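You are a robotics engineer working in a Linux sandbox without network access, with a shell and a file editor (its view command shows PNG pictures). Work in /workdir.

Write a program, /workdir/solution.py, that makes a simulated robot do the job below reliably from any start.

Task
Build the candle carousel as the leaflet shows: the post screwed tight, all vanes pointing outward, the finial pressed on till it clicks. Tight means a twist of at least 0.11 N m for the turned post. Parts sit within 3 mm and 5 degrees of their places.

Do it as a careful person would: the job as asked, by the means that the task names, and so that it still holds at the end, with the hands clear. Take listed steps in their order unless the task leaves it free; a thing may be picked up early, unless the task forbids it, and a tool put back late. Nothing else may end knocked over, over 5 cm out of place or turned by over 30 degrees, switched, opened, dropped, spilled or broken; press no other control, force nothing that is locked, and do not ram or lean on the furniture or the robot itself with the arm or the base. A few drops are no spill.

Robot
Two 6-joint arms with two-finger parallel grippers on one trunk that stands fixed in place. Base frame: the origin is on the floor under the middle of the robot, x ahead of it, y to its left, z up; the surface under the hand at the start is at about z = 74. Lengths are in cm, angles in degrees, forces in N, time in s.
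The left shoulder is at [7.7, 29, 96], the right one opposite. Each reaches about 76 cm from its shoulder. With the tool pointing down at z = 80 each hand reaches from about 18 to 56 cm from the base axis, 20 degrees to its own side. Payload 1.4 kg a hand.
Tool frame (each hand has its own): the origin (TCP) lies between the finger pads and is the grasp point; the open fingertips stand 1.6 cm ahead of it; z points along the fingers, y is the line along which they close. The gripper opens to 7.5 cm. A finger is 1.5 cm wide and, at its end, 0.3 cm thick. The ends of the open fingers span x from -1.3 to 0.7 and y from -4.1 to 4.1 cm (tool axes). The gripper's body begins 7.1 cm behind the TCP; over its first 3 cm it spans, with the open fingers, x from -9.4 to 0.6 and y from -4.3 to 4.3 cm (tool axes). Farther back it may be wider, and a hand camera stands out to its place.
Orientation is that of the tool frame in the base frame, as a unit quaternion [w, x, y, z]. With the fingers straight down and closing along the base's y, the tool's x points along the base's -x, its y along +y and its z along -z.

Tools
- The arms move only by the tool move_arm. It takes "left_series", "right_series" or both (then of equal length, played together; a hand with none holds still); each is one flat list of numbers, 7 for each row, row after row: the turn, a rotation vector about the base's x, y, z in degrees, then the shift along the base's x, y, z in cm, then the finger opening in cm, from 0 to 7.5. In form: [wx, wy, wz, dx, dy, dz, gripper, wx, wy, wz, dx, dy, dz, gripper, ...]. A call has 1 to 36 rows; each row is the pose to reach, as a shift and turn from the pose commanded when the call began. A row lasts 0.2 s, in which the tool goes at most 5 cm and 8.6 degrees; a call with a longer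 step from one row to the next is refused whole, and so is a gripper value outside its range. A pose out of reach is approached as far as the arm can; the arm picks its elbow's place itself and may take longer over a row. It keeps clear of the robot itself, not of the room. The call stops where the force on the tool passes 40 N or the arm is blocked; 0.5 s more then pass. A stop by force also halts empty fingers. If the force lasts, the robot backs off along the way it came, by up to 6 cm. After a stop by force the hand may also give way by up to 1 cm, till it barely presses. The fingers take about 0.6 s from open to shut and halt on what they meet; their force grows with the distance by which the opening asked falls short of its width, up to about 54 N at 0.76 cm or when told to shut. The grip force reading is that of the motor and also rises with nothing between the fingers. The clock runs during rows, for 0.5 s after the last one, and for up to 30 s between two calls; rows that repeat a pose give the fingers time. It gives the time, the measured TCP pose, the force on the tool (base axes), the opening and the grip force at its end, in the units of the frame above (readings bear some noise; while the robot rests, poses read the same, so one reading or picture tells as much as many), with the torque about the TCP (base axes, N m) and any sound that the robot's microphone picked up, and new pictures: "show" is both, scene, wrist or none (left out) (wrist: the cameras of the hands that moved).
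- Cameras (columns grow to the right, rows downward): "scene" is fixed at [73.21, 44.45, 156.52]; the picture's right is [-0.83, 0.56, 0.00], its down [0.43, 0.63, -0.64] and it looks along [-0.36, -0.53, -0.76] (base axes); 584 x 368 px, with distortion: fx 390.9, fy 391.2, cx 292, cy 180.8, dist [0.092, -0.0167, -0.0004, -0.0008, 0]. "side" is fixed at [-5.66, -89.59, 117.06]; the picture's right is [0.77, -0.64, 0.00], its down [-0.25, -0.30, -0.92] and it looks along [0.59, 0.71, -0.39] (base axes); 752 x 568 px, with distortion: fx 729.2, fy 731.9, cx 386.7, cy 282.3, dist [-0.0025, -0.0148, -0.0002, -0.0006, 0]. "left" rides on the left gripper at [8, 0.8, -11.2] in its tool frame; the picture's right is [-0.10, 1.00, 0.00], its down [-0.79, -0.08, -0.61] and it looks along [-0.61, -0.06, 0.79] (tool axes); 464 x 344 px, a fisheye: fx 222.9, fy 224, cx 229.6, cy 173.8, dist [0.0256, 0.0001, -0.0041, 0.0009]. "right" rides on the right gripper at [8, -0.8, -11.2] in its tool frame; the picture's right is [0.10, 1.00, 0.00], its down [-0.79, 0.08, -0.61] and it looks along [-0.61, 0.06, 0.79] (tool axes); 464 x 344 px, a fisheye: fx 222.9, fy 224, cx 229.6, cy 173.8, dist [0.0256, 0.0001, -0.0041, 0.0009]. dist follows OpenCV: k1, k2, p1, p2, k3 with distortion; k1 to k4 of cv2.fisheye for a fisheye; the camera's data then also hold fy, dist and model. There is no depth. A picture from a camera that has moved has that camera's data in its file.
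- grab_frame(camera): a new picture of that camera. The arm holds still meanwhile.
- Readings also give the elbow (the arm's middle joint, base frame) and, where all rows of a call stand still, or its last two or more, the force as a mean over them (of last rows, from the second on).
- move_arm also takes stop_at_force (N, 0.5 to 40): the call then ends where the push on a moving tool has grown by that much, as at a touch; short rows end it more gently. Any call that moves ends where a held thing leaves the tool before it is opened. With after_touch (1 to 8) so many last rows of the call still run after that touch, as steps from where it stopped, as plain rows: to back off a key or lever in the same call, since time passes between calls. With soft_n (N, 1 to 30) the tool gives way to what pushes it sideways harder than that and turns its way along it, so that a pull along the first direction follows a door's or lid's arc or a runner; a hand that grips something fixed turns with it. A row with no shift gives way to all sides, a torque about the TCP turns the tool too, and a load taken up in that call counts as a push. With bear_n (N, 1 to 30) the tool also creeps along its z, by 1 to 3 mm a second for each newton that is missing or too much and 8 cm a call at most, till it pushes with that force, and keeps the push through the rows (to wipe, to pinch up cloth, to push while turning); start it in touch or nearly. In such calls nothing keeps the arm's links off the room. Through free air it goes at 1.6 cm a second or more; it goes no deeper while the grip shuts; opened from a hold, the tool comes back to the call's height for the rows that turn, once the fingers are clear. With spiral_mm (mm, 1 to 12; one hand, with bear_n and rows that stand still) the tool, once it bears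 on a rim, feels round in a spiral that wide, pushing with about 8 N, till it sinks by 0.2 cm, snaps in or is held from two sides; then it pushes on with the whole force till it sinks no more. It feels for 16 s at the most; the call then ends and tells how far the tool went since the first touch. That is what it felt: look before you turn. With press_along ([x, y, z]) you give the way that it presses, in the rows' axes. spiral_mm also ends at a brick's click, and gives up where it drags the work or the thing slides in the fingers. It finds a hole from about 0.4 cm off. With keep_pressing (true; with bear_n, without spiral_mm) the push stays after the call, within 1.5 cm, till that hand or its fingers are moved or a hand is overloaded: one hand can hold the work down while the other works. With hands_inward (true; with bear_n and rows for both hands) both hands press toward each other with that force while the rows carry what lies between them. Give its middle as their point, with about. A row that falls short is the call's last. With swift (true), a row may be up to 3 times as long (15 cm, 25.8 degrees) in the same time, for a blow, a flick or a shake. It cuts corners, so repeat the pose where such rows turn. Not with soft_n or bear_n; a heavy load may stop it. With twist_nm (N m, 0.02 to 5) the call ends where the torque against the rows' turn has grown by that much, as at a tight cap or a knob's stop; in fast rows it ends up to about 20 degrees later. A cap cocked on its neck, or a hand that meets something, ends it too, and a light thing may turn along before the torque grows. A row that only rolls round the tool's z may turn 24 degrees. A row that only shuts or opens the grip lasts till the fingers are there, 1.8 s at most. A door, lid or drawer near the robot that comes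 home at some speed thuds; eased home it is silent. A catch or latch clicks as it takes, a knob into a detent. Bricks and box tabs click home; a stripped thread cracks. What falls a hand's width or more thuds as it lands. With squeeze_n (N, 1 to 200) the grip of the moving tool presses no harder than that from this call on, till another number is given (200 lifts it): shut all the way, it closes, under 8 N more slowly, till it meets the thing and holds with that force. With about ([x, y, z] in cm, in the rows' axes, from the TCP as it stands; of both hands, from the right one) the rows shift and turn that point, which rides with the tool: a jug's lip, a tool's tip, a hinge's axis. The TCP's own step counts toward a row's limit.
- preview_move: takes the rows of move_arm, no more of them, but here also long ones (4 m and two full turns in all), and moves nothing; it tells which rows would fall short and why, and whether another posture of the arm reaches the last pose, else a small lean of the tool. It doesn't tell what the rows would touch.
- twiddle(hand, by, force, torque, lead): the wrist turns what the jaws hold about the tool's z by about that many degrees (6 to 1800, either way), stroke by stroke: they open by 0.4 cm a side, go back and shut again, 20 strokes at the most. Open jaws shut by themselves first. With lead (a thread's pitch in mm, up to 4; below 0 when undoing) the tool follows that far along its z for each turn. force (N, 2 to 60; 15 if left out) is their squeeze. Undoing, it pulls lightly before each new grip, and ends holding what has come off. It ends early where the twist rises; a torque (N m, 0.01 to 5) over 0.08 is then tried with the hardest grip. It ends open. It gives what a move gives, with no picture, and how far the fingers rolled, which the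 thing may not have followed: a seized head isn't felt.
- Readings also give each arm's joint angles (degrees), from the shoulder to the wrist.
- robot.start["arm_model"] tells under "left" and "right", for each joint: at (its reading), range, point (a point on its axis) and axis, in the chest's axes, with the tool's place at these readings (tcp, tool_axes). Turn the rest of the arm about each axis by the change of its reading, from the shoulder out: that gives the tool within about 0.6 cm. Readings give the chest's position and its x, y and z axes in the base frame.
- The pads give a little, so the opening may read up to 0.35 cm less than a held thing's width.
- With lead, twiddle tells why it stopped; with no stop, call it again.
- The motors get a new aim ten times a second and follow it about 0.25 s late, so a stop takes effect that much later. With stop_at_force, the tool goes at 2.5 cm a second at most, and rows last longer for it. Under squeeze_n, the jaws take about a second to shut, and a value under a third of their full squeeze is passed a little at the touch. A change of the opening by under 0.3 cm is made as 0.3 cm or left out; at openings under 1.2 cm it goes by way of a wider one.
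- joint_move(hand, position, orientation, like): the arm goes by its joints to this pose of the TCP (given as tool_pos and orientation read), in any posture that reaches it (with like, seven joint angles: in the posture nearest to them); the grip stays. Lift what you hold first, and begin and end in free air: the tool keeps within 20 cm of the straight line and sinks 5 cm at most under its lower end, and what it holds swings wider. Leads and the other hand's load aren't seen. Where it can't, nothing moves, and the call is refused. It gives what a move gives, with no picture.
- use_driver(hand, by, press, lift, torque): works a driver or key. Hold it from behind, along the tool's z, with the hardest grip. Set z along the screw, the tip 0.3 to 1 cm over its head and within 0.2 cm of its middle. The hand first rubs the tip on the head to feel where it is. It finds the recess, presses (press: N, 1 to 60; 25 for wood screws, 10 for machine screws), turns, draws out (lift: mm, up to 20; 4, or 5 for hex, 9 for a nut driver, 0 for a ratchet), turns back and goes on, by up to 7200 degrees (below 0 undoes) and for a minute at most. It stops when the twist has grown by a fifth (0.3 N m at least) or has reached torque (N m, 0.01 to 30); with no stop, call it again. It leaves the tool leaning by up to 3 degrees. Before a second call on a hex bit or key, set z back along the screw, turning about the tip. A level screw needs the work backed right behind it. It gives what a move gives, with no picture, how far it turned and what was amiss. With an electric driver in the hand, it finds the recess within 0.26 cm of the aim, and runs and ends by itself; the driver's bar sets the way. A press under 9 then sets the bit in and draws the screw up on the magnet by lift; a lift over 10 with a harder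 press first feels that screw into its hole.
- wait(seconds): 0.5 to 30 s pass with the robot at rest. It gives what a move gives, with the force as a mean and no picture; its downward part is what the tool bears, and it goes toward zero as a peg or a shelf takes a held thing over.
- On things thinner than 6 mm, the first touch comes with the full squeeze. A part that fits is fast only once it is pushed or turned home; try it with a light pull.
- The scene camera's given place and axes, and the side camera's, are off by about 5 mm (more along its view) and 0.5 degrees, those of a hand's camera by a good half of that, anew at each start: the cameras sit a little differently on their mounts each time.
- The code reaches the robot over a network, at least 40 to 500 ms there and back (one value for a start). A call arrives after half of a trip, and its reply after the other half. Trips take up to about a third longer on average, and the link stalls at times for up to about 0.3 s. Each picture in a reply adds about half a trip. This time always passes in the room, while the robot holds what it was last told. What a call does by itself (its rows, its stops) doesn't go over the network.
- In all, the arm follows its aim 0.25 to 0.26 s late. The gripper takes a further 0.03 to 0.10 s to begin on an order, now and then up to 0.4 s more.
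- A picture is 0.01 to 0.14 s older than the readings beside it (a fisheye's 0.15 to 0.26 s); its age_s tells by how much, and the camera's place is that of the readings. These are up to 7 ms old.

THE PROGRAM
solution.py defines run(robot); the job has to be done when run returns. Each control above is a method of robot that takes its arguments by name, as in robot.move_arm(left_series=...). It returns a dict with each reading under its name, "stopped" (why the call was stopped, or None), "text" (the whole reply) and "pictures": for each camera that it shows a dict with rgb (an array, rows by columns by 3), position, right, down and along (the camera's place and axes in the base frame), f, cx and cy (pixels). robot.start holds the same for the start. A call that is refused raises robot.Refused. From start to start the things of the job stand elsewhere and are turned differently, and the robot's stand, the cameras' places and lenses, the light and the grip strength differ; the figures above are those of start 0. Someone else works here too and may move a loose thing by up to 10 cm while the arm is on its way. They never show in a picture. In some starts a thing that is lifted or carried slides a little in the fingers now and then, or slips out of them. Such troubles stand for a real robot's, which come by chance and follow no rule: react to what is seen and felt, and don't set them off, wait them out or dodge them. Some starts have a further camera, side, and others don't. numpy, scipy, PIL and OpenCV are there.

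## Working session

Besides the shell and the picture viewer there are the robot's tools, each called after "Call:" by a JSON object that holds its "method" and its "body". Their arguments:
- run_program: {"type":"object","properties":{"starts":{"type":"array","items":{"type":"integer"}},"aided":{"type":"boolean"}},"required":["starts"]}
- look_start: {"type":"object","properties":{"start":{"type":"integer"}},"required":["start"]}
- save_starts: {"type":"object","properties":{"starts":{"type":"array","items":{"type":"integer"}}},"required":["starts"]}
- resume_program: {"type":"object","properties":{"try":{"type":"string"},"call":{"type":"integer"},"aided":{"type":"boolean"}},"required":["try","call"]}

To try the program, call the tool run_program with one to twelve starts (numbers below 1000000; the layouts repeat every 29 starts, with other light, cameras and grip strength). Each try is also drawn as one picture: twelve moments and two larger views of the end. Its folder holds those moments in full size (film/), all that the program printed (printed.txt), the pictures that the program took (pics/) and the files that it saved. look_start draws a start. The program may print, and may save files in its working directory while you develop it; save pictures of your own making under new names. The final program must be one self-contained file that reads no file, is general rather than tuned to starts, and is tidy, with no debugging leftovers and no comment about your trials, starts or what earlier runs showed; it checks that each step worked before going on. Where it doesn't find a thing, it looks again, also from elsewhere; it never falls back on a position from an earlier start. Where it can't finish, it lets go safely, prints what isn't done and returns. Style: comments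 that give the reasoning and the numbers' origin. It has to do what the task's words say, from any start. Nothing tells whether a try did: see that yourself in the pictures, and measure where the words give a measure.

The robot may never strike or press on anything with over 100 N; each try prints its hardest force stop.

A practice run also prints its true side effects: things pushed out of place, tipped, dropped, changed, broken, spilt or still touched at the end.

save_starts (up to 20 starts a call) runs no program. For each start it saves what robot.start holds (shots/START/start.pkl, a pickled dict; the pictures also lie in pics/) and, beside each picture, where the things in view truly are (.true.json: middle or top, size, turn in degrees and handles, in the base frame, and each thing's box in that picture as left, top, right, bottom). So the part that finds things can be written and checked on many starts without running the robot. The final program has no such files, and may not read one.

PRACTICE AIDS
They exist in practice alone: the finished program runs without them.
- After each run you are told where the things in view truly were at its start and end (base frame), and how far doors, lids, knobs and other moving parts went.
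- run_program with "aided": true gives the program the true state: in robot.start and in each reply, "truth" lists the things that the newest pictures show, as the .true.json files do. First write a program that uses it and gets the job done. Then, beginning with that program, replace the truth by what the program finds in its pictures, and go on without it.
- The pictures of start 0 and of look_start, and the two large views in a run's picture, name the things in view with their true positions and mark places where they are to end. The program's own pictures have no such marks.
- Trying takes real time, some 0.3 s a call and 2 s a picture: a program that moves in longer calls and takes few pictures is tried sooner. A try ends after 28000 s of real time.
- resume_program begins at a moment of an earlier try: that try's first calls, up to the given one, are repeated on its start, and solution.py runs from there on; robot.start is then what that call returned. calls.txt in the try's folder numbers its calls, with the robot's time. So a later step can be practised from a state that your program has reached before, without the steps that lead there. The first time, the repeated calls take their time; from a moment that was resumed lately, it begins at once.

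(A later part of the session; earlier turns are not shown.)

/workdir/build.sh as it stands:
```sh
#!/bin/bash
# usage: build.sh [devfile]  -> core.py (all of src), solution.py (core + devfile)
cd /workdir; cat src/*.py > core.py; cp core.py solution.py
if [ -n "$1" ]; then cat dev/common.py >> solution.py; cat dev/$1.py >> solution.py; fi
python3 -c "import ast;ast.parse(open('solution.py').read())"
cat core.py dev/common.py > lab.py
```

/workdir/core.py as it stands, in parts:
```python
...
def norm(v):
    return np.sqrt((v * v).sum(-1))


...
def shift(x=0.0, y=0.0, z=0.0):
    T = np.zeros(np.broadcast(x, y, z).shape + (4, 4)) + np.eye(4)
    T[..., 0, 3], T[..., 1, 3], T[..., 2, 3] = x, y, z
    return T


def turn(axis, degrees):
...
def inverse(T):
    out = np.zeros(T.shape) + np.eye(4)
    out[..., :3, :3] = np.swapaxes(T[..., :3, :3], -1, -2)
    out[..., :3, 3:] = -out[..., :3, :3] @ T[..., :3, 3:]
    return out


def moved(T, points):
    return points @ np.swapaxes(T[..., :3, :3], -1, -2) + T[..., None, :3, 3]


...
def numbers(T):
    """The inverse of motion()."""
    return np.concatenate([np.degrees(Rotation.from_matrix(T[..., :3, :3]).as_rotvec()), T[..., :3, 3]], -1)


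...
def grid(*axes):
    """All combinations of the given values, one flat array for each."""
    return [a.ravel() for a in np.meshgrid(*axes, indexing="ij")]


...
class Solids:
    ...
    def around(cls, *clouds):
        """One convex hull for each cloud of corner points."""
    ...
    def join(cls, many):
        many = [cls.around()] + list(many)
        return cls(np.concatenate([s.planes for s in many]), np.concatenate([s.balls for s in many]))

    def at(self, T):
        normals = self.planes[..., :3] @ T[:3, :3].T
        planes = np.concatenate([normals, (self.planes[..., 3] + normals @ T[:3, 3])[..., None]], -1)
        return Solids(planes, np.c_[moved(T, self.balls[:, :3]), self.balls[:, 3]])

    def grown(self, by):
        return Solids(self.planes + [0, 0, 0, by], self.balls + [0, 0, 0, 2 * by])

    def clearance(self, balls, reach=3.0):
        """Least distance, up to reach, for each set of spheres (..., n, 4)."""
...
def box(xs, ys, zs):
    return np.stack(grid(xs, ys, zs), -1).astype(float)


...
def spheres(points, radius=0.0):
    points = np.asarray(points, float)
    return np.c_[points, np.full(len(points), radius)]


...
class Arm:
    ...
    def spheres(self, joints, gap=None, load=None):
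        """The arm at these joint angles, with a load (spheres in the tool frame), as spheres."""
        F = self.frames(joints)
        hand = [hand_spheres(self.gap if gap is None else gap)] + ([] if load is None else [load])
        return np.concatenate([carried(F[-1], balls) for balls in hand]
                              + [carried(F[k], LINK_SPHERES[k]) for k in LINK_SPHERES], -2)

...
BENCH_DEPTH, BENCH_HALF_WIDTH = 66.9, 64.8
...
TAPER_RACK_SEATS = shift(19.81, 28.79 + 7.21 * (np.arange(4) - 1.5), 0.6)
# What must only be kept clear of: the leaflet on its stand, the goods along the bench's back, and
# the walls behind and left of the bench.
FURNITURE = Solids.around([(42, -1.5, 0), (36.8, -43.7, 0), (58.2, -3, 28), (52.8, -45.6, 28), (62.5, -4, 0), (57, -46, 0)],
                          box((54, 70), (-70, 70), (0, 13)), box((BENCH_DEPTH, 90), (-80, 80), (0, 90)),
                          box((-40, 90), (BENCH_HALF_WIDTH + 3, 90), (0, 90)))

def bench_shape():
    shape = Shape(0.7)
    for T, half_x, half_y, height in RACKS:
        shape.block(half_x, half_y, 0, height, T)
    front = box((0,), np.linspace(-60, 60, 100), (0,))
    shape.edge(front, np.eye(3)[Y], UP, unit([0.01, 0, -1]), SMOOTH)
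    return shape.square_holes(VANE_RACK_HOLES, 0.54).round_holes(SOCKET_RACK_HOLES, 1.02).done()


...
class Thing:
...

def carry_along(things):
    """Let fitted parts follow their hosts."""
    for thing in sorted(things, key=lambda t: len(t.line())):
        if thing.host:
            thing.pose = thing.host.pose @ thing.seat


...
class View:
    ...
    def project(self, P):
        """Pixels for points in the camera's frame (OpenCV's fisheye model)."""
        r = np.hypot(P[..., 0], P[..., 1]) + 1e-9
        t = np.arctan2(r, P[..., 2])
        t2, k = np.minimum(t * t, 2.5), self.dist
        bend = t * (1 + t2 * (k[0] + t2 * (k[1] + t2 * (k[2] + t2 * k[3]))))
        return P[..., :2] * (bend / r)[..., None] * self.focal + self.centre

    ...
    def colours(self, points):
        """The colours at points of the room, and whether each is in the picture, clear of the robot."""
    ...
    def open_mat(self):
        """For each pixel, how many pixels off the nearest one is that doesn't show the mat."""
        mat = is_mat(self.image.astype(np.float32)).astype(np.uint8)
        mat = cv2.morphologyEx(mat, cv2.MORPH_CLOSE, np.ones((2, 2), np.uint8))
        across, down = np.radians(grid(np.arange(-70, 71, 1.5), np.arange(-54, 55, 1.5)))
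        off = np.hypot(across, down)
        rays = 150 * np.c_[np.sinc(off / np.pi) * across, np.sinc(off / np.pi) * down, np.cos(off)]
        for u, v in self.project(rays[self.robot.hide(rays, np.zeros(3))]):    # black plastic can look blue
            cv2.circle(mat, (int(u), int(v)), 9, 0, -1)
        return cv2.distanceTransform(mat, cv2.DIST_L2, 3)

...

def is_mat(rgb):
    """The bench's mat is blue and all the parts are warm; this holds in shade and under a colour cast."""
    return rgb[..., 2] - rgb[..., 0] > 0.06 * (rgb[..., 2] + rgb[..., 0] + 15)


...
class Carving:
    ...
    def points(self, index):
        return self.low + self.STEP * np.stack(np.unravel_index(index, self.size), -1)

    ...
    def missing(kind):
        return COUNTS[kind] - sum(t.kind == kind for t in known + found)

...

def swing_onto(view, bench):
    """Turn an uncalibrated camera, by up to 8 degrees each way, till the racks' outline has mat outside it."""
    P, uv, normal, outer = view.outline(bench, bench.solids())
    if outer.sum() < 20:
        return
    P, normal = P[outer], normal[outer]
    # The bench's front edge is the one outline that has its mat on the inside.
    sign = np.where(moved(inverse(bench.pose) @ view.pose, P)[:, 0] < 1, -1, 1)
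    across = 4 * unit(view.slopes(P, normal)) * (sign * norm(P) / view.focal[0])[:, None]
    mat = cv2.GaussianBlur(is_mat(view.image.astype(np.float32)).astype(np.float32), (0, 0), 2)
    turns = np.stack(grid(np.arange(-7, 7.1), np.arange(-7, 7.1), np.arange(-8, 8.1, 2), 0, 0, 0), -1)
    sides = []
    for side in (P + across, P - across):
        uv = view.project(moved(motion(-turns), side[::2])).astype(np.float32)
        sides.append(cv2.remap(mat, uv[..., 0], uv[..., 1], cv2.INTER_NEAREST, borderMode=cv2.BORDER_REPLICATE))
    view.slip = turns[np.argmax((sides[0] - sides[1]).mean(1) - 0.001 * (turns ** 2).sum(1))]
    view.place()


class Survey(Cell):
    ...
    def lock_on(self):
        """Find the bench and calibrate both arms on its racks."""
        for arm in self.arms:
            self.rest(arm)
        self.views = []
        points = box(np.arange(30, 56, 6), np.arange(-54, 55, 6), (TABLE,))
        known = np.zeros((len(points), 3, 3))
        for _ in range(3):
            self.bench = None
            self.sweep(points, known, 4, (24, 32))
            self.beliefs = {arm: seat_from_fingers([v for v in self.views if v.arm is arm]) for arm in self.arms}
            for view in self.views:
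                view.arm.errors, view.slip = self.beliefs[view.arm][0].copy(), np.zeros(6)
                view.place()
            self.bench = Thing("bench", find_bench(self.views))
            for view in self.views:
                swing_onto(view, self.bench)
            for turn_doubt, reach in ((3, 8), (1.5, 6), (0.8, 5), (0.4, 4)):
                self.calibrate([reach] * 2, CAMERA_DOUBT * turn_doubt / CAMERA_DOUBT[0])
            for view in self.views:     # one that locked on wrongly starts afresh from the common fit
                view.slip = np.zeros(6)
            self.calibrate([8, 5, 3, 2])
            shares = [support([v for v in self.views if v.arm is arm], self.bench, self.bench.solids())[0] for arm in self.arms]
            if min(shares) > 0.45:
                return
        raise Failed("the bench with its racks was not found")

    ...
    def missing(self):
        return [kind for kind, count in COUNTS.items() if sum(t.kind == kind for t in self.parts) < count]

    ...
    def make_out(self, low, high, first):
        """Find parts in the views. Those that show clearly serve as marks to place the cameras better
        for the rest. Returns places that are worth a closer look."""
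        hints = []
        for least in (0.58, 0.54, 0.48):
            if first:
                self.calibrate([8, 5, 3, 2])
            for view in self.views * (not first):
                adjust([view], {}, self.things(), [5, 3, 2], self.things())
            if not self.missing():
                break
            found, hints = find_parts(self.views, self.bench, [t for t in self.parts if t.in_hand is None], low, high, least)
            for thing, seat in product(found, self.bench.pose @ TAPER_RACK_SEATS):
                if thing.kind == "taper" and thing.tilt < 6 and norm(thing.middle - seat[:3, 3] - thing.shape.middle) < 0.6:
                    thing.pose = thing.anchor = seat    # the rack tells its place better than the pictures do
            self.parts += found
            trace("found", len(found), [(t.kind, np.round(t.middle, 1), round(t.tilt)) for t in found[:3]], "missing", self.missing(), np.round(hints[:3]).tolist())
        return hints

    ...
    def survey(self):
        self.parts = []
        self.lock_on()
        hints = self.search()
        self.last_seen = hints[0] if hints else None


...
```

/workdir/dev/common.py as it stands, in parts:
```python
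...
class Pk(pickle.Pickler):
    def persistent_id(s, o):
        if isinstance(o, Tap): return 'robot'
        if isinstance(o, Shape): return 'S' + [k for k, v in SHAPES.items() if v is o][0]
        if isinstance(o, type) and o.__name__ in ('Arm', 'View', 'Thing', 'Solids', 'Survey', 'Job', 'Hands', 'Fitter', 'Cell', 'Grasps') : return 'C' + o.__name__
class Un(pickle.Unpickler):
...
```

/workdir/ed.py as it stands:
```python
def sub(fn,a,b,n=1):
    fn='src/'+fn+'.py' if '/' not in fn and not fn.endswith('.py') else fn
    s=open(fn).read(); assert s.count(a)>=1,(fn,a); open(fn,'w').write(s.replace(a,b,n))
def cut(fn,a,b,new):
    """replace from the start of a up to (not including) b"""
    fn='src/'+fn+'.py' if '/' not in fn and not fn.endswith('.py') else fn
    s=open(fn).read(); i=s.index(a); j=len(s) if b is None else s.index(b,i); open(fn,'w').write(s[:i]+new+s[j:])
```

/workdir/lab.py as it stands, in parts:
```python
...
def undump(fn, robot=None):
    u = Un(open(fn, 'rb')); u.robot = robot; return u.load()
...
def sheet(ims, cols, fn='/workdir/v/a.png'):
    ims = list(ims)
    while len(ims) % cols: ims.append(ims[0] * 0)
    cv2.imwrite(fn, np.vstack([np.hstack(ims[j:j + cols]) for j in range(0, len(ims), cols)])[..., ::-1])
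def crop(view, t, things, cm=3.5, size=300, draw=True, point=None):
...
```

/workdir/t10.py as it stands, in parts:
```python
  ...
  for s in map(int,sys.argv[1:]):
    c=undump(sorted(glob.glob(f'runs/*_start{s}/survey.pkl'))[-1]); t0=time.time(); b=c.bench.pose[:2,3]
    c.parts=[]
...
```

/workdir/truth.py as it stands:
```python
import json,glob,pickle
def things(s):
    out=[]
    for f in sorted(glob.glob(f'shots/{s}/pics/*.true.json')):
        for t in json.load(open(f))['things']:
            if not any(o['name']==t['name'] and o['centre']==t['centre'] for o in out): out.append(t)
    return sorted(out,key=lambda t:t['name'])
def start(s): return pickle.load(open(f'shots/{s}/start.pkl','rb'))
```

View /workdir/v/a.png

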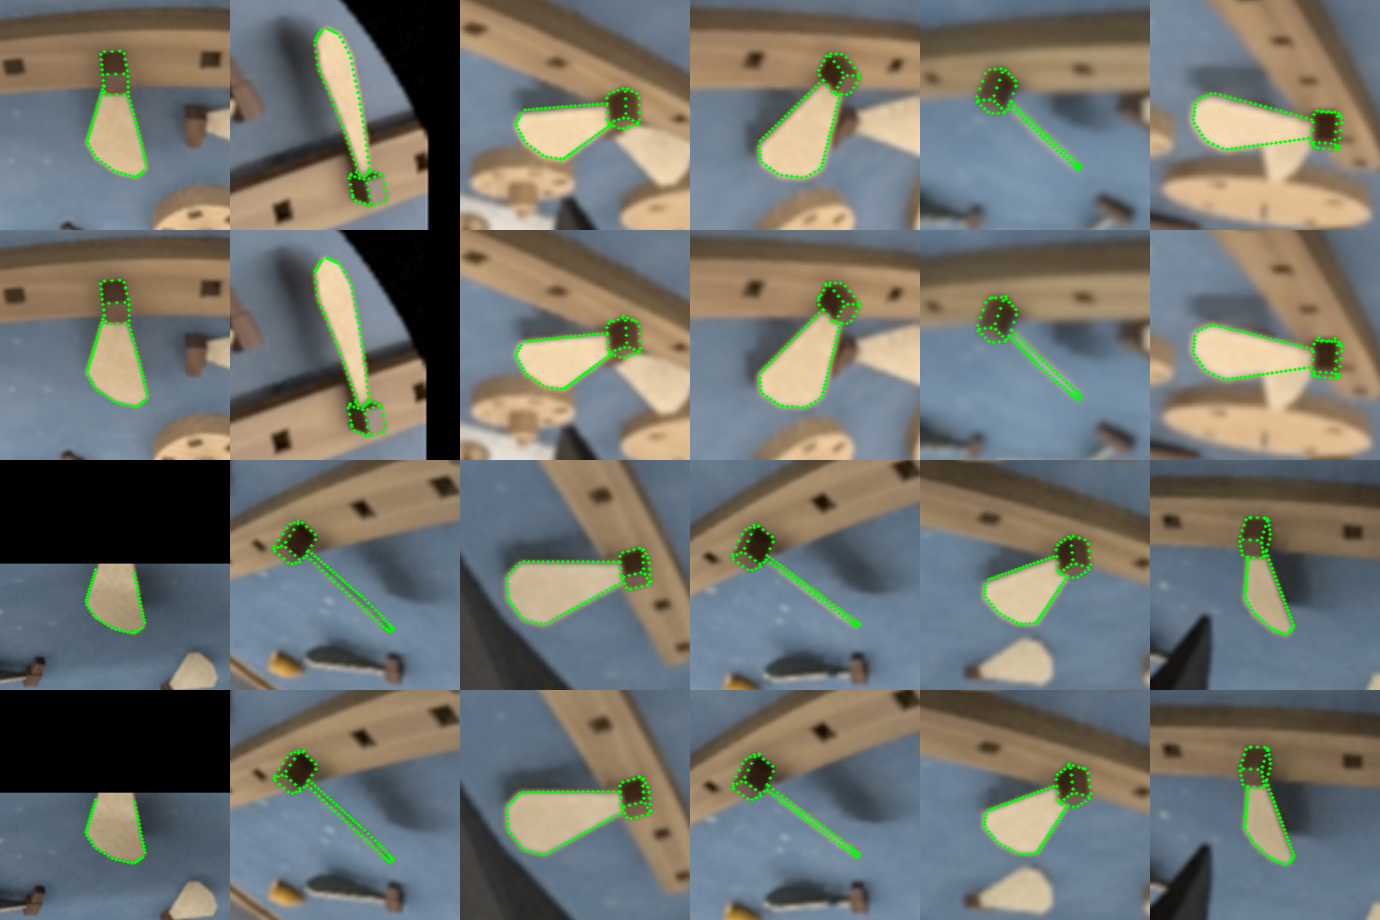

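```bash
cd /workdir && cat > t66.py <<'E'
from t10 import *
ims=[]
def mask(v):
    im=v.image.astype(np.float32); m=is_mat(im)
    k=np.ones((5,5),np.uint8)
    warm=(im[...,0]-im[...,2])/(im[...,0]+im[...,2]+15)
    line=cv2.morphologyEx(cv2.GaussianBlur(warm,(0,0),0.7),cv2.MORPH_TOPHAT,k)
    return m,line
for s,p in ((13,(40.2,-26.9)),(8,(45.2,-21.9)),(2,(62.4,-47.6)),(5,(70.7,-35.6)),(11,(70.6,-54.3))):
    c=undump(f'v/det{s}.pkl'); p=np.r_[p,76 if s in (13,8) else 75.3]
    vs=[v for v in c.views if v.colours(p[None])[1][0]]
    def far(v):
        P=moved(inverse(v.pose),p[None]); u,w=np.rint(v.project(P)[0]).astype(int); return v.open_mat()[w,u]*norm(P[0])/v.focal[0]
    vs.sort(key=far,reverse=True); print(s,np.array([far(v) for v in vs]))
    for v in vs[:2]:
        a=crop(v,c.bench,[],7,230,False,p); m,line=mask(v); im=v.image
        v.image=np.stack([~m*255,np.clip(line*255/0.1,0,255),(line>0.04)*255],-1).astype(np.uint8); b=crop(v,c.bench,[],7,230,False,p); v.image=im
        ims+=[a,b]
sheet(ims,4)
E
export OMP_NUM_THREADS=1; python t66.py
```

```text
13 [1.61 1.53 1.12 1.06 0.87 0.69 0.48 0.   0.   0.   0.   0.   0.  ]
8 [0.77 0.75 0.69 0.64 0.56 0.55 0.32 0.26 0.   0.   0.   0.   0.   0.   0.  ]
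2 [0.22 0.22 0.18 0.12 0.   0.   0.   0.   0.   0.   0.   0.   0.   0.  ]
5 [1.63 1.23 1.18 1.08 1.   0.96 0.9  0.88 0.82 0.75 0.75 0.73 0.7  0.48 0.48 0.44 0.29 0.24 0.24 0.  ]
11 [0.38 0.31 0.24 0.21 0.   0.   0.   0.   0.   0.   0.   0.   0.  ]
```

View /workdir/v/a.png

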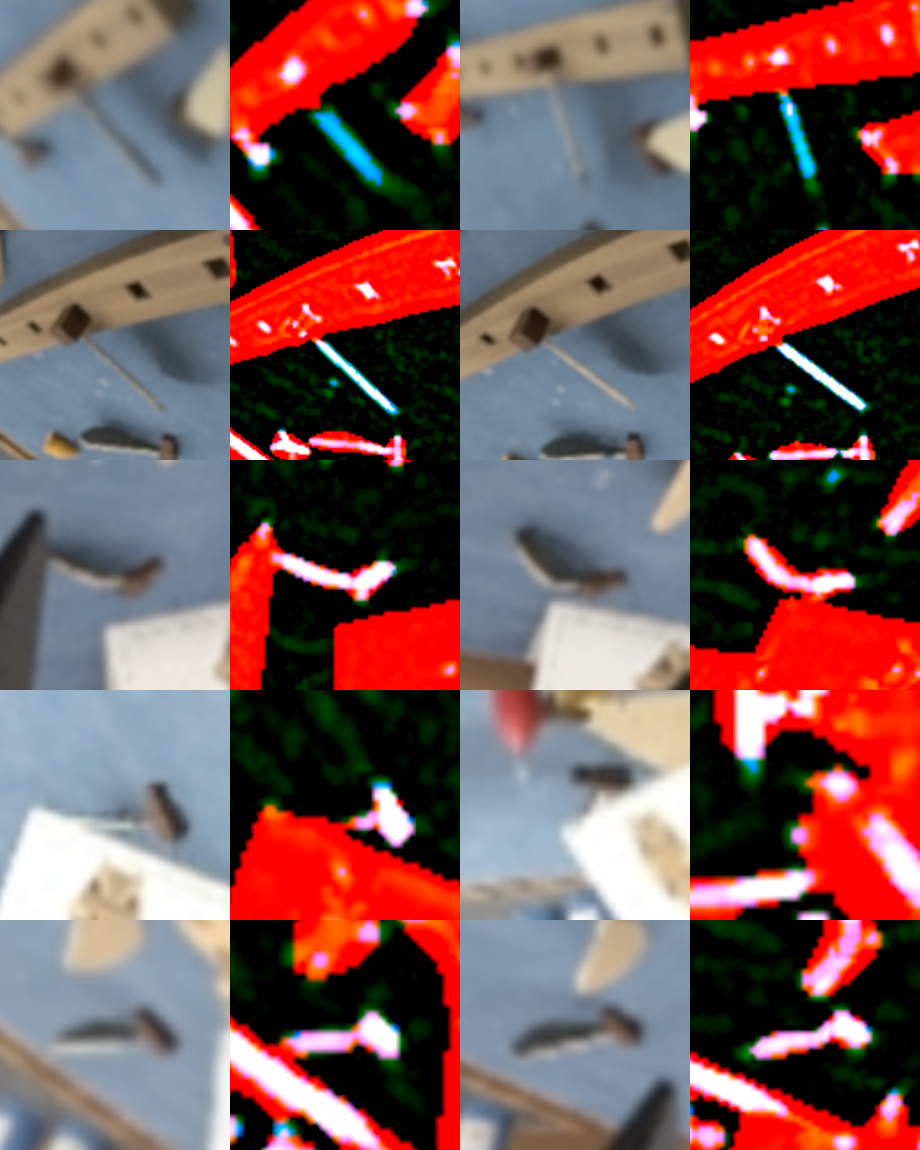

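```bash
cd /workdir && cat > /tmp/e.py <<'E'
from ed import *
sub('50_vision','''        mat = is_mat(self.image.astype(np.float32)).astype(np.uint8)
        mat = cv2.morphologyEx(mat, cv2.MORPH_CLOSE, np.ones((2, 2), np.uint8))
''','''        rgb = self.image.astype(np.float32)
        mat = cv2.morphologyEx(is_mat(rgb).astype(np.uint8), cv2.MORPH_CLOSE, np.ones((2, 2), np.uint8))
        # A blade seen edge-on blends with the mat, but shows as a thin line that is warmer.
        mat[cv2.morphologyEx(cv2.GaussianBlur(warmth(rgb), (0, 0), 0.7), cv2.MORPH_TOPHAT, np.ones((5, 5))) > 0.04] = 0
''')
sub('50_vision','''def is_mat(rgb):
    """The bench's mat is blue and all the parts are warm; this holds in shade and under a colour cast."""
    return rgb[..., 2] - rgb[..., 0] > 0.06 * (rgb[..., 2] + rgb[..., 0] + 15)
''','''def warmth(rgb):
    return (rgb[..., 0] - rgb[..., 2]) / (rgb[..., 0] + rgb[..., 2] + 15)


def is_mat(rgb):
    """The bench's mat is blue and all the parts are warm; this holds in shade and under a colour cast."""
    return warmth(rgb) < -0.06
''')
E
python /tmp/e.py; ./build.sh full
cat > t67.py <<'E'
from t10 import *
ims=[]
for s in map(int,sys.argv[1:]):
    c=undump(sorted(glob.glob(f'runs/*_start{s}/survey.pkl'))[-1])
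    xs,ys=np.arange(70,14,-0.4),np.arange(68,-68,-0.4); P=moved(c.bench.pose,box(xs,ys,(0,)))
    best=np.zeros((len(P),3)); w=np.full(len(P),-9.)
    for v in c.views:
        rgb,seen=v.colours(P); k=seen&(-warmth(rgb)>w); best[k]=rgb[k]; w[k]=-warmth(rgb)[k]
    im=np.ascontiguousarray(best.reshape(len(xs),len(ys),3).astype(np.uint8))
    pts=np.array([(42,-1.5),(36.8,-43.7),(57,-46),(62.5,-4)]); cv2.polylines(im,[np.c_[(68-pts[:,1])/.4,(70-pts[:,0])/.4].astype(np.int32)],True,(255,0,0),1)
    cv2.putText(im,str(s),(2,15),0,.5,(255,255,0),1); ims.append(im)
sheet(ims,3)
E
export OMP_NUM_THREADS=1; python t67.py 0 1 2 3 4 5 6 7 8 9 10 11 13 15 16
```

```text
(no output)
```

View /workdir/v/a.png

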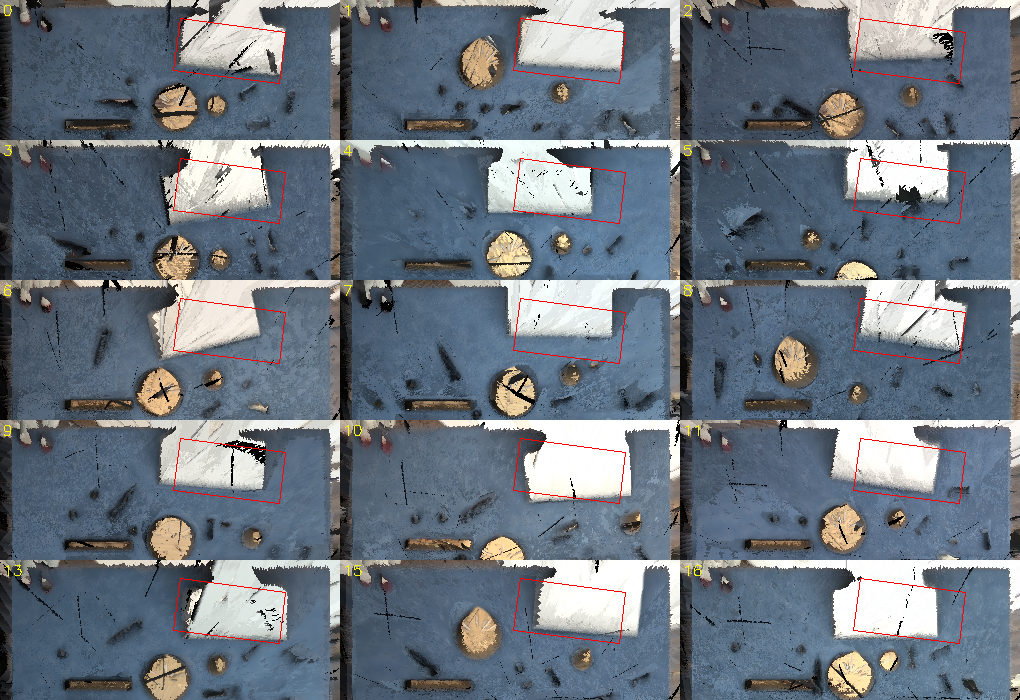

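```bash
cd /workdir && grep -n "FURNITURE" src/*.py && sed -n 1,140p src/60_cell.py
```

```text
src/40_shapes.py:103:FURNITURE = Solids.around([(42, -1.5, 0), (36.8, -43.7, 0), (58.2, -3, 28), (52.8, -45.6, 28), (62.5, -4, 0), (57, -46, 0)],
src/55_search.py:54:                                & (FURNITURE.clearance(spheres(over)[:, None]) > 1)]
src/55_search.py:64:        self.explain(Solids.join([bench.solids(), FURNITURE.at(bench.pose).grown(1.5)]))
src/55_search.py:188:    return -0.5 < min(gap, height) < 0.7 and FURNITURE.at(bench.pose).clearance(spheres(points)) > -0.5
src/60_cell.py:38:            solids += [FURNITURE.at(self.bench.pose)] + [self.bench.solids()] * (self.bench not in but)
src/70_survey.py:89:        return points[near & (FURNITURE.at(self.bench.pose).clearance(spheres(points)[:, None]) > 0)]


# ---------------------------------------------------------------------------------------------
# The work cell: moving the arms among the things, and taking pictures of them.
# ---------------------------------------------------------------------------------------------

SWEEP = np.array([0.75, 0.7, 0.6, 0.42, 0.3, 0.2])  # cm that the hand sweeps for each joint's degree
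REST = np.array([-8.0, -5, 95, 72, 90, 0])          # joints with the hand raised, out to its own side
BERTH = 1.3                                         # cm kept from everything on the way


class Cell:
    def __init__(self, robot):
        self.robot = robot
        self.arms = [Arm(name, robot.start) for name in SIDES]
        self.bench, self.parts = None, []
        self.clutter = Solids.around()      # what was seen but is none of the parts
        self.clicked = False
        self.random = np.random.default_rng(0)
        self.lens = View(robot.start["pictures"]["left"], *self.arms)

    def other(self, arm):
        return self.arms[arm is self.arms[0]]

    def the(self, kind):
        return next(t for t in self.parts if t.kind == kind)

    def things(self):
        return [self.bench] + self.parts

    def obstacles(self, arm=None, but=()):
        """All that the arm could touch, the other arm included, less the things named."""
        solids = [TRUNK, self.clutter] + [t.solids() for t in self.parts if t not in but and not (arm and arm.held is t)]
        if self.bench is None:      # till the bench is found, keep high and near
            solids.append(Solids.around(box((15, 100), (-90, 90), (70, 85)), box((56, 100), (-90, 90), (70, 104)),
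                                        box((0, 100), (50, 90), (70, 160))))
        else:
            solids += [FURNITURE.at(self.bench.pose)] + [self.bench.solids()] * (self.bench not in but)
        return Solids.join(solids + ([self.other(arm).solids()] if arm else []))

    @staticmethod
    def load(arm):
        return None if arm.held is None else carried(arm.held.in_hand, arm.held.shape.skin)

    @staticmethod
    def room(arm, joints, scene, gap=None, load=None):
        """How far the arm, at each of these joint angles, stays from the scene, the bench top and itself."""
        balls = arm.spheres(joints, gap, load)
        F = arm.frames(joints)
        hand = moved(F[-1], np.array([(8, 0, -11.2), (0, 0, 0), (-4.4, 0, -7)]))
        upper, fore = moved(inverse(F[1]), hand), moved(inverse(F[2]), hand)
        to_upper = norm(upper - np.clip(upper, 0, [0, 0, UPPER_ARM])).min(-1) - 10
        to_fore = norm(fore - np.clip(fore, [0, 0, FOREARM[2]], FOREARM)).min(-1) - 7
        return np.min([scene.clearance(balls), (balls[..., 2] - balls[..., 3]).min(-1) - TABLE, to_upper, to_fore], 0)

    # ----- moving -----

    def note(self, reply):
        self.clicked |= any(sound in str(reply.get("heard")) for sound in ("snap", "click"))
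        for arm in self.arms:
            arm.take(reply)
            if arm.held is not None:
                arm.held.pose = arm.pose @ arm.held.in_hand
        return reply

    def send(self, arm, aims, **options):
        """Play these aims. A stop, or a row that falls short, leaves the aim about where the arm is."""
        aims = arm.rows(aims)
        for at in range(0, len(aims), ROWS):
            reply = self.note(self.robot.move_arm(**arm.series(aims[at:at + ROWS]), **options))
            arm.aim = aims[at:at + ROWS][-1]
            if reply["stopped"] or "out of reach" in reply["text"]:
                trace("STOP", arm.aim, arm.read, said(reply))
                arm.aim, arm.strain, arm.adrift = arm.read.copy(), np.zeros(6), True
                raise Stopped(f"the {arm.name} arm was stopped: {reply['stopped'] or 'out of reach'}")
        return reply

    def renew_aim(self, arm):
        """Rows count from the commanded pose; a joint move in free air makes that known again."""
        with suppress(Failed):
            self.rest(arm)
        aim = np.clip(arm.read, *PLAN_RANGE)
        T = links(arm.side, aim)[-1]
        x, y, z, w = Rotation.from_matrix(T[:3, :3]).as_quat()
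        self.note(self.robot.joint_move(hand=arm.name, position=T[:3, 3].tolist(), orientation=[w, x, y, z],
                                        like=np.insert(aim, 2, 0).tolist()))
        arm.aim, arm.adrift = aim, False

    def follow(self, arm, path, learn=True, push=0.0, **options):
        """Go through these true joint angles, one for each row, pushing down with so many newtons."""
        if not np.isfinite(path).all():
            raise Failed(f"the {arm.name} arm can't reach that far")
        before = arm.joints
        aims, way, run = arm.aims_for(path)
        strain = arm.strain_for(path, -push * UP)
        ramp = np.minimum(np.arange(1, len(path) + 1) / min(len(path), 5), 1)[:, None]
        aims += ramp * strain + (1 - ramp) * arm.strain
        arm.strain = strain[-1]
        reply = self.send(arm, np.vstack([aims, aims[-1]]), **options)
        # The gears' play is taken up in the way that a joint last truly moved.
        arm.play = np.where(run > 0.8, way, np.clip(arm.play + (arm.joints - before) / 0.12, -1, 1))
        miss = path[-1] - arm.joints
        if learn and not push:      # friction differs from start to start, so the leads are kept up to date
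            miss = np.clip(miss, -0.6, 0.6) * (run > 0.8)
            arm.lead += miss * np.where(np.array([[-1], [1]]) == way, 0.4, 0.15)
        self.note(reply)
        return reply

    def glide(self, arm, T, step=0.5, **options):
        """Take the tool straight to the pose T."""
        way = numbers(inverse(arm.pose) @ T)
        path = arm.solve(between(arm.pose, T, max(2, int(np.ceil(max(norm(way[3:]), norm(way[:3]) / 5) / step)))))
        if spare_range(path).min() < -5:
            raise Failed(f"the {arm.name} arm can't reach that far")
        return self.follow(arm, path, **options)

    def trim(self, arm, T, point=np.zeros(3), within=(0.6, 0.6, 1.0, 0.06, 0.06, 0.1), tries=4):
        """Bring a point of the tool to where it is at the tool pose T, within the given turns and
        shifts (base axes). A joint that moves lands about 0.14 degrees off, so each try uses those
        few joints that promise the least error."""
        for attempt in range(tries + 1):
            now = moved(arm.pose, point[None])[0]
            error = np.r_[numbers(T @ inverse(arm.pose))[:3], moved(T, point[None])[0] - now] / within
            if np.abs(error).max() < 1 or attempt == tries:
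                return np.abs(error).max()
            points, axes = joint_axes(arm.side, arm.joints)
            J = np.c_[axes, np.radians(np.cross(axes, now - points))].T / np.array(within)[:, None]
            choices = []
            for used in np.stack(grid(*[(False, True)] * 6), -1)[1:]:
                step = np.zeros(6)
                step[used] = np.linalg.lstsq(J[:, used], error, rcond=None)[0]
                stuck = np.maximum(0.25 - np.abs(step), 0)      # a short step may not break away at all
                choices.append((norm(error - J @ step) ** 2 + (used * (0.14 ** 2 + stuck ** 2) * (J * J).sum(0)).sum(), step))
            step = min(choices, key=lambda choice: choice[0])[1]
            self.follow(arm, arm.joints + np.outer([0.1, 0.55, 1], step), learn=False)

    def route(self, arm, goal, scene, berth):
        """Joint angles, row by row, on a free way to the goal; None if there is none."""
        start, load = arm.joints, self.load(arm)
        ends = np.array([start, goal])
```

```bash
cd /workdir && cat > /tmp/e.py <<'E'
from ed import *
cut('40_shapes','# What must only be kept clear of','def bench_shape','''# What must only be kept clear of: the goods along the bench's back, the walls behind and left of
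# it, and the leaflet, which leans back on a stand (its origin is the middle of its foot).
WALLS = Solids.around(box((54, 70), (-70, 70), (0, 13)), box((BENCH_DEPTH, 90), (-80, 80), (0, 90)),
                      box((-40, 90), (BENCH_HALF_WIDTH + 3, 90), (0, 90)))
LEAFLET_HALF_WIDTH = 21.2
LEAFLET = Solids.around(np.vstack([box((0, 20.6), (-21.5, 21.5), (0,)), box((16.3,), (-21.5, 21.5), (28,))]))
BACK_HALF = Solids.around(np.vstack([box((33, 70), (-65, 65), (0,)), box((50, 70), (-65, 65), (29,))]))


''')
sub('40_shapes','''def carry_along(things):''','''class Bench(Thing):
    leaflet = None      # its pose in the bench's frame

    def furniture(self):
        leaflet = BACK_HALF if self.leaflet is None else LEAFLET.at(self.leaflet)
        return Solids.join([WALLS, leaflet]).at(self.pose)


def carry_along(things):''')
sub('55_search','''(FURNITURE.clearance(spheres(over)[:, None]) > 1)]''','''(bench.furniture().clearance(spheres(self.points(self.seeds))[:, None]) > 0.6)]''')
sub('55_search','FURNITURE.at(bench.pose).grown(1.5)','bench.furniture().grown(0.8)')
sub('55_search','FURNITURE.at(bench.pose).clearance','bench.furniture().clearance')
sub('60_cell','FURNITURE.at(self.bench.pose)','self.bench.furniture()')
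sub('70_survey','FURNITURE.at(self.bench.pose)','self.bench.furniture()')
sub('70_survey','Thing("bench", find_bench','Bench("bench", find_bench')
sub('70_survey','''def swing_onto(''','''def find_leaflet(views, bench):
    """The leaflet's pose on the bench: the straight foot of a wide patch where no picture shows mat."""
    low, step = np.array([15, -75]), 0.5
    xs, ys = np.arange(low[0], 75, step), np.arange(low[1], 75, step)
    looks = [view.colours(moved(bench.pose, box(xs, ys, (0,)))) for view in views]
    mat = np.minimum(sum(seen & is_mat(rgb) for rgb, seen in looks) / 2, 1).reshape(len(xs), len(ys))
    along, ends = np.linspace(-19, 19, 13), np.array([-1, 1])
    inside = np.vstack([box((0.5, 2), along, (0,)), box((1, 2.5, 4), (LEAFLET_HALF_WIDTH - 0.8) * ends, (0,))])
    outside = np.vstack([box((-0.5, -2), along, (0,)), box((1, 2.5, 4), (LEAFLET_HALF_WIDTH + 0.8) * ends, (0,))])
    best = (-np.inf, None)
    for yaw in range(-25, 26):
        poses = shift(*grid(np.arange(32, 52, step), np.arange(-40, 40, step))) @ turn(Z, yaw)
        cells = np.rint((moved(poses, np.vstack([inside, outside]))[..., :2] - low) / step).astype(int)
        score = mat[cells[..., 0], cells[..., 1]] @ np.repeat([-1, 1], len(inside))
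        best = max(best, (score.max(), poses[np.argmax(score)]), key=lambda pair: pair[0])
    return best[1]


def swing_onto(''')
sub('70_survey','''            if not self.missing():
                break
            found, hints''','''            if self.bench.leaflet is None:
                self.bench.leaflet = find_leaflet(self.views, self.bench)
            if not self.missing():
                break
            found, hints''')
E
python /tmp/e.py
cat >> dev/common.py <<'E'
Thing.leaflet = None; Thing.furniture = Bench.furniture
E
sed -i "s/'Arm', 'View', 'Thing',/'Arm', 'View', 'Thing', 'Bench',/" dev/common.py
./build.sh full
python - <<'E'
s=open('t67.py').read()
s=s.replace("pts=np.array([(42,-1.5),(36.8,-43.7),(57,-46),(62.5,-4)])","t0=time.time(); L=find_leaflet(c.views,c.bench); print(s,numbers(L)[2:5],round(time.time()-t0,1),end='; '); pts=moved(L,np.array([(0,-21.5,0),(0,21.5,0),(20,21.5,0),(20,-21.5,0)]))")
open('t67.py','w').write(s)
E
export OMP_NUM_THREADS=1; python t67.py 0 1 2 3 4 5 6 7 8 9 10 11 13 15 16
```

```text
0 [ -6.   42.  -23.5] 1.4; 1 [ -4.   43.  -23.5] 1.6; 2 [  1.   46.5 -20.5] 1.5; 3 [ 11.  40. -20.] 1.4; 4 [ -2.  41. -12.] 1.4; 5 [ -2.   46.  -18.5] 1.4; 6 [ 14.   43.  -16.5] 1.3; 7 [  0.  48. -20.] 1.3; 8 [ -9.   45.  -23.5] 1.3; 9 [ -4.   43.  -16.5] 1.3; 10 [  3.   38.5 -28. ] 1.3; 11 [ -9.   44.  -12.5] 1.2; 13 [ -2.   38.5 -26. ] 1.3; 15 [ -5.  41. -30.] 1.3; 16 [  1.  39. -14.] 1.3; 
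```

View /workdir/v/a.png

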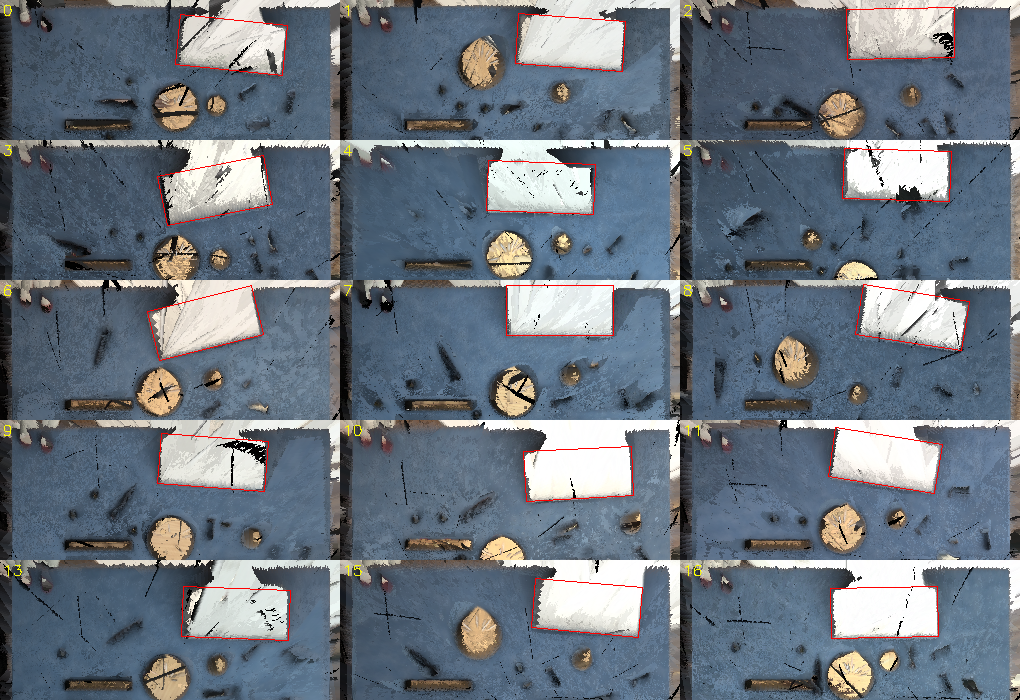

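```bash
cd /workdir && cat > /tmp/t.py <<'E'
from t10 import *
for s in (0,1,2,3,4,5,6,7,8,9,10,11,13,15,16):
    c=undump(sorted(glob.glob(f'runs/*_start{s}/survey.pkl'))[-1])
    print(s,numbers(find_leaflet(c.views,c.bench))[2:5]-numbers(find_leaflet(c.views[:8],c.bench))[2:5],end='; ')
E
export OMP_NUM_THREADS=1; PYTHONPATH=. python /tmp/t.py
```

```text
Traceback (most recent call last):
  File "/tmp/t.py", line 1, in <module>
    from t10 import *
  File "/workdir/t10.py", line 1, in <module>
    from lab import *
  File "/workdir/lab.py", line 4, in <module>
    import cv2
ModuleNotFoundError: No module named 'cv2'
```

```bash
cd /workdir && cp /tmp/t.py tt.py; export OMP_NUM_THREADS=1; python tt.py
```

```text
0 [0. 0. 0.]; 1 [-1.   0.  -0.5]; 2 [0.  0.5 0. ]; 3 [0. 0. 0.]; 4 [-1.   0.  -0.5]; 5 [-1.   0.5  0. ]; 6 [ 0.   0.5 -0.5]; 7 [ 0.   0.5 -0.5]; 8 [0. 0. 0.]; 9 [-1.   0.  -0.5]; 10 [-1.   0.5  0. ]; 11 [ 0.   0.5 -0.5]; 13 [ 0.   0.  -0.5]; 15 [-1.  0.  0.]; 16 [0. 0. 0.]; 
```

```bash
cd /workdir && sed -n 262,292p src/80_hands.py && cat t61.py
```

```text
    def put_down(self, arm, poses):
        part = arm.held
        pose = poses[self.best_of(arm, poses, LIFT)]
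        trace("put", part.kind, np.round(pose[:3, 3], 1), round(angle(pose[:3, 2], UP)))
        self.reach(arm, shift(z=LIFT) @ pose @ inverse(part.in_hand))
        self.expect([arm], {part: CARRIED})
        self.glide(arm, shift(z=0.7) @ pose @ inverse(part.in_hand))
        self.glide(arm, shift(z=-0.25) @ pose @ inverse(part.in_hand), 0.25, learn=False)
        trace("down", numbers(inverse(pose) @ part.pose))
        self.glide(arm, arm.pose, learn=False)      # or the hand would plunge as it opens
        yaw = numbers(part.pose @ inverse(pose))[2]
        part.pose = shift(*(part.pose - pose)[:2, 3]) @ shift(*pose[:3, 3]) @ turn(Z, yaw) @ shift(*-pose[:3, 3]) @ pose
        self.let_go(arm, GRASPS[part.kind].opening[arm.grasp])
        self.expect([arm], {part: STANDING * (1 if part.tilt < 1 else (30, 30, 1, 1, 1, 5))}, (12, 7, 4, 2))

    def move_aside(self, part, seats):
        """Put a part down at a free spot, from which it is easy to take it to one of the seats."""
        self.current = part
        take, rest = self.choose(part, seats, LIFT, clear_site=True)
        self.pick(part, *take)
        self.put_down(take[0], rest)

    def set_down(self, arm):
        """Get rid of the held part: as it would lie or stand, or else as it is held, to topple as it will."""
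        part = arm.held
        poses = np.concatenate(self.rests(part, self.obstacles(but=[part])))
        try:
            self.best_of(arm, poses, LIFT)
        except Failed:
            held = shift(*-part.middle) @ part.pose
            held = shift(z=TABLE - moved(held, part.shape.points)[:, 2].min()) @ held
from t10 import *
import lab; lab.trace.__class__.__call__=lambda *a:None
# dry run of the plans: choose() for every part, teleporting
for s in map(int,sys.argv[1:]):
    fn=f'v/det{s}.pkl'
    c=undump(fn if os.path.exists(fn) and os.path.getmtime(fn)>time.time()-86400 and True else sorted(glob.glob(f'runs/*_start{s}/survey.pkl'))[-1]); c.__class__=Job; t0=time.time()
    for a in c.arms: a.fix=np.eye(4); a.lead=np.array([-FRICTION,FRICTION])
    for t in c.parts: t.tries=0
    c.choose_site(); out=[]
    def plan(part,seats,rise,clear=False):
        txt=part.kind[:3]
        for _ in range(5):
            try: (arm,g,tw,slew),rest=c.choose(part,seats,rise,clear)
            except Blocked: c.current=part; dump(c,f'v/blk{s}{part.kind}.pkl'); return txt+f' BLOCKED{np.round(part.middle[:2])}'
            txt+=arm.name[0].upper()+(f'({slew})' if slew else '')
            if rest is None: return txt
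            part.pose=rest[0]; part.anchor=None
            if clear: return txt+'~'
        return txt+' LOOP'
    for t in c.parts:
        if t.kind!='base' and norm((moved(t.pose,t.shape.marks)-c.site)[:,:2]).min()<12: out.append(plan(t,c.seats_at_site(t.kind),LIFT,True))
    b=c.the('base'); out.append(plan(b,c.seats_at_site('base'),LIFT)); b.pose=shift(*c.site)@turn(Z,c.random.uniform(0,90))
    for kind in ORDER:
        for t in sorted([t for t in c.parts if t.kind==kind],key=lambda t:-t.middle[2]):
            pl=c.places(kind) if kind=='post' or c.the('post').host else []
            if not pl: continue
            poses=np.array([h.pose@x for h,x in pl]) if kind!='vane' else c.the('hub').pose@ROUND@HUB_HOLES[0]
            out.append(plan(t,poses,ENTRY[kind]+HOVER)); t.host,t.seat=pl[0]; t.anchor=None; carry_along(c.parts)
    print(s,np.round(c.site[:2]),round(time.time()-t0),' '.join(out),flush=True)
```

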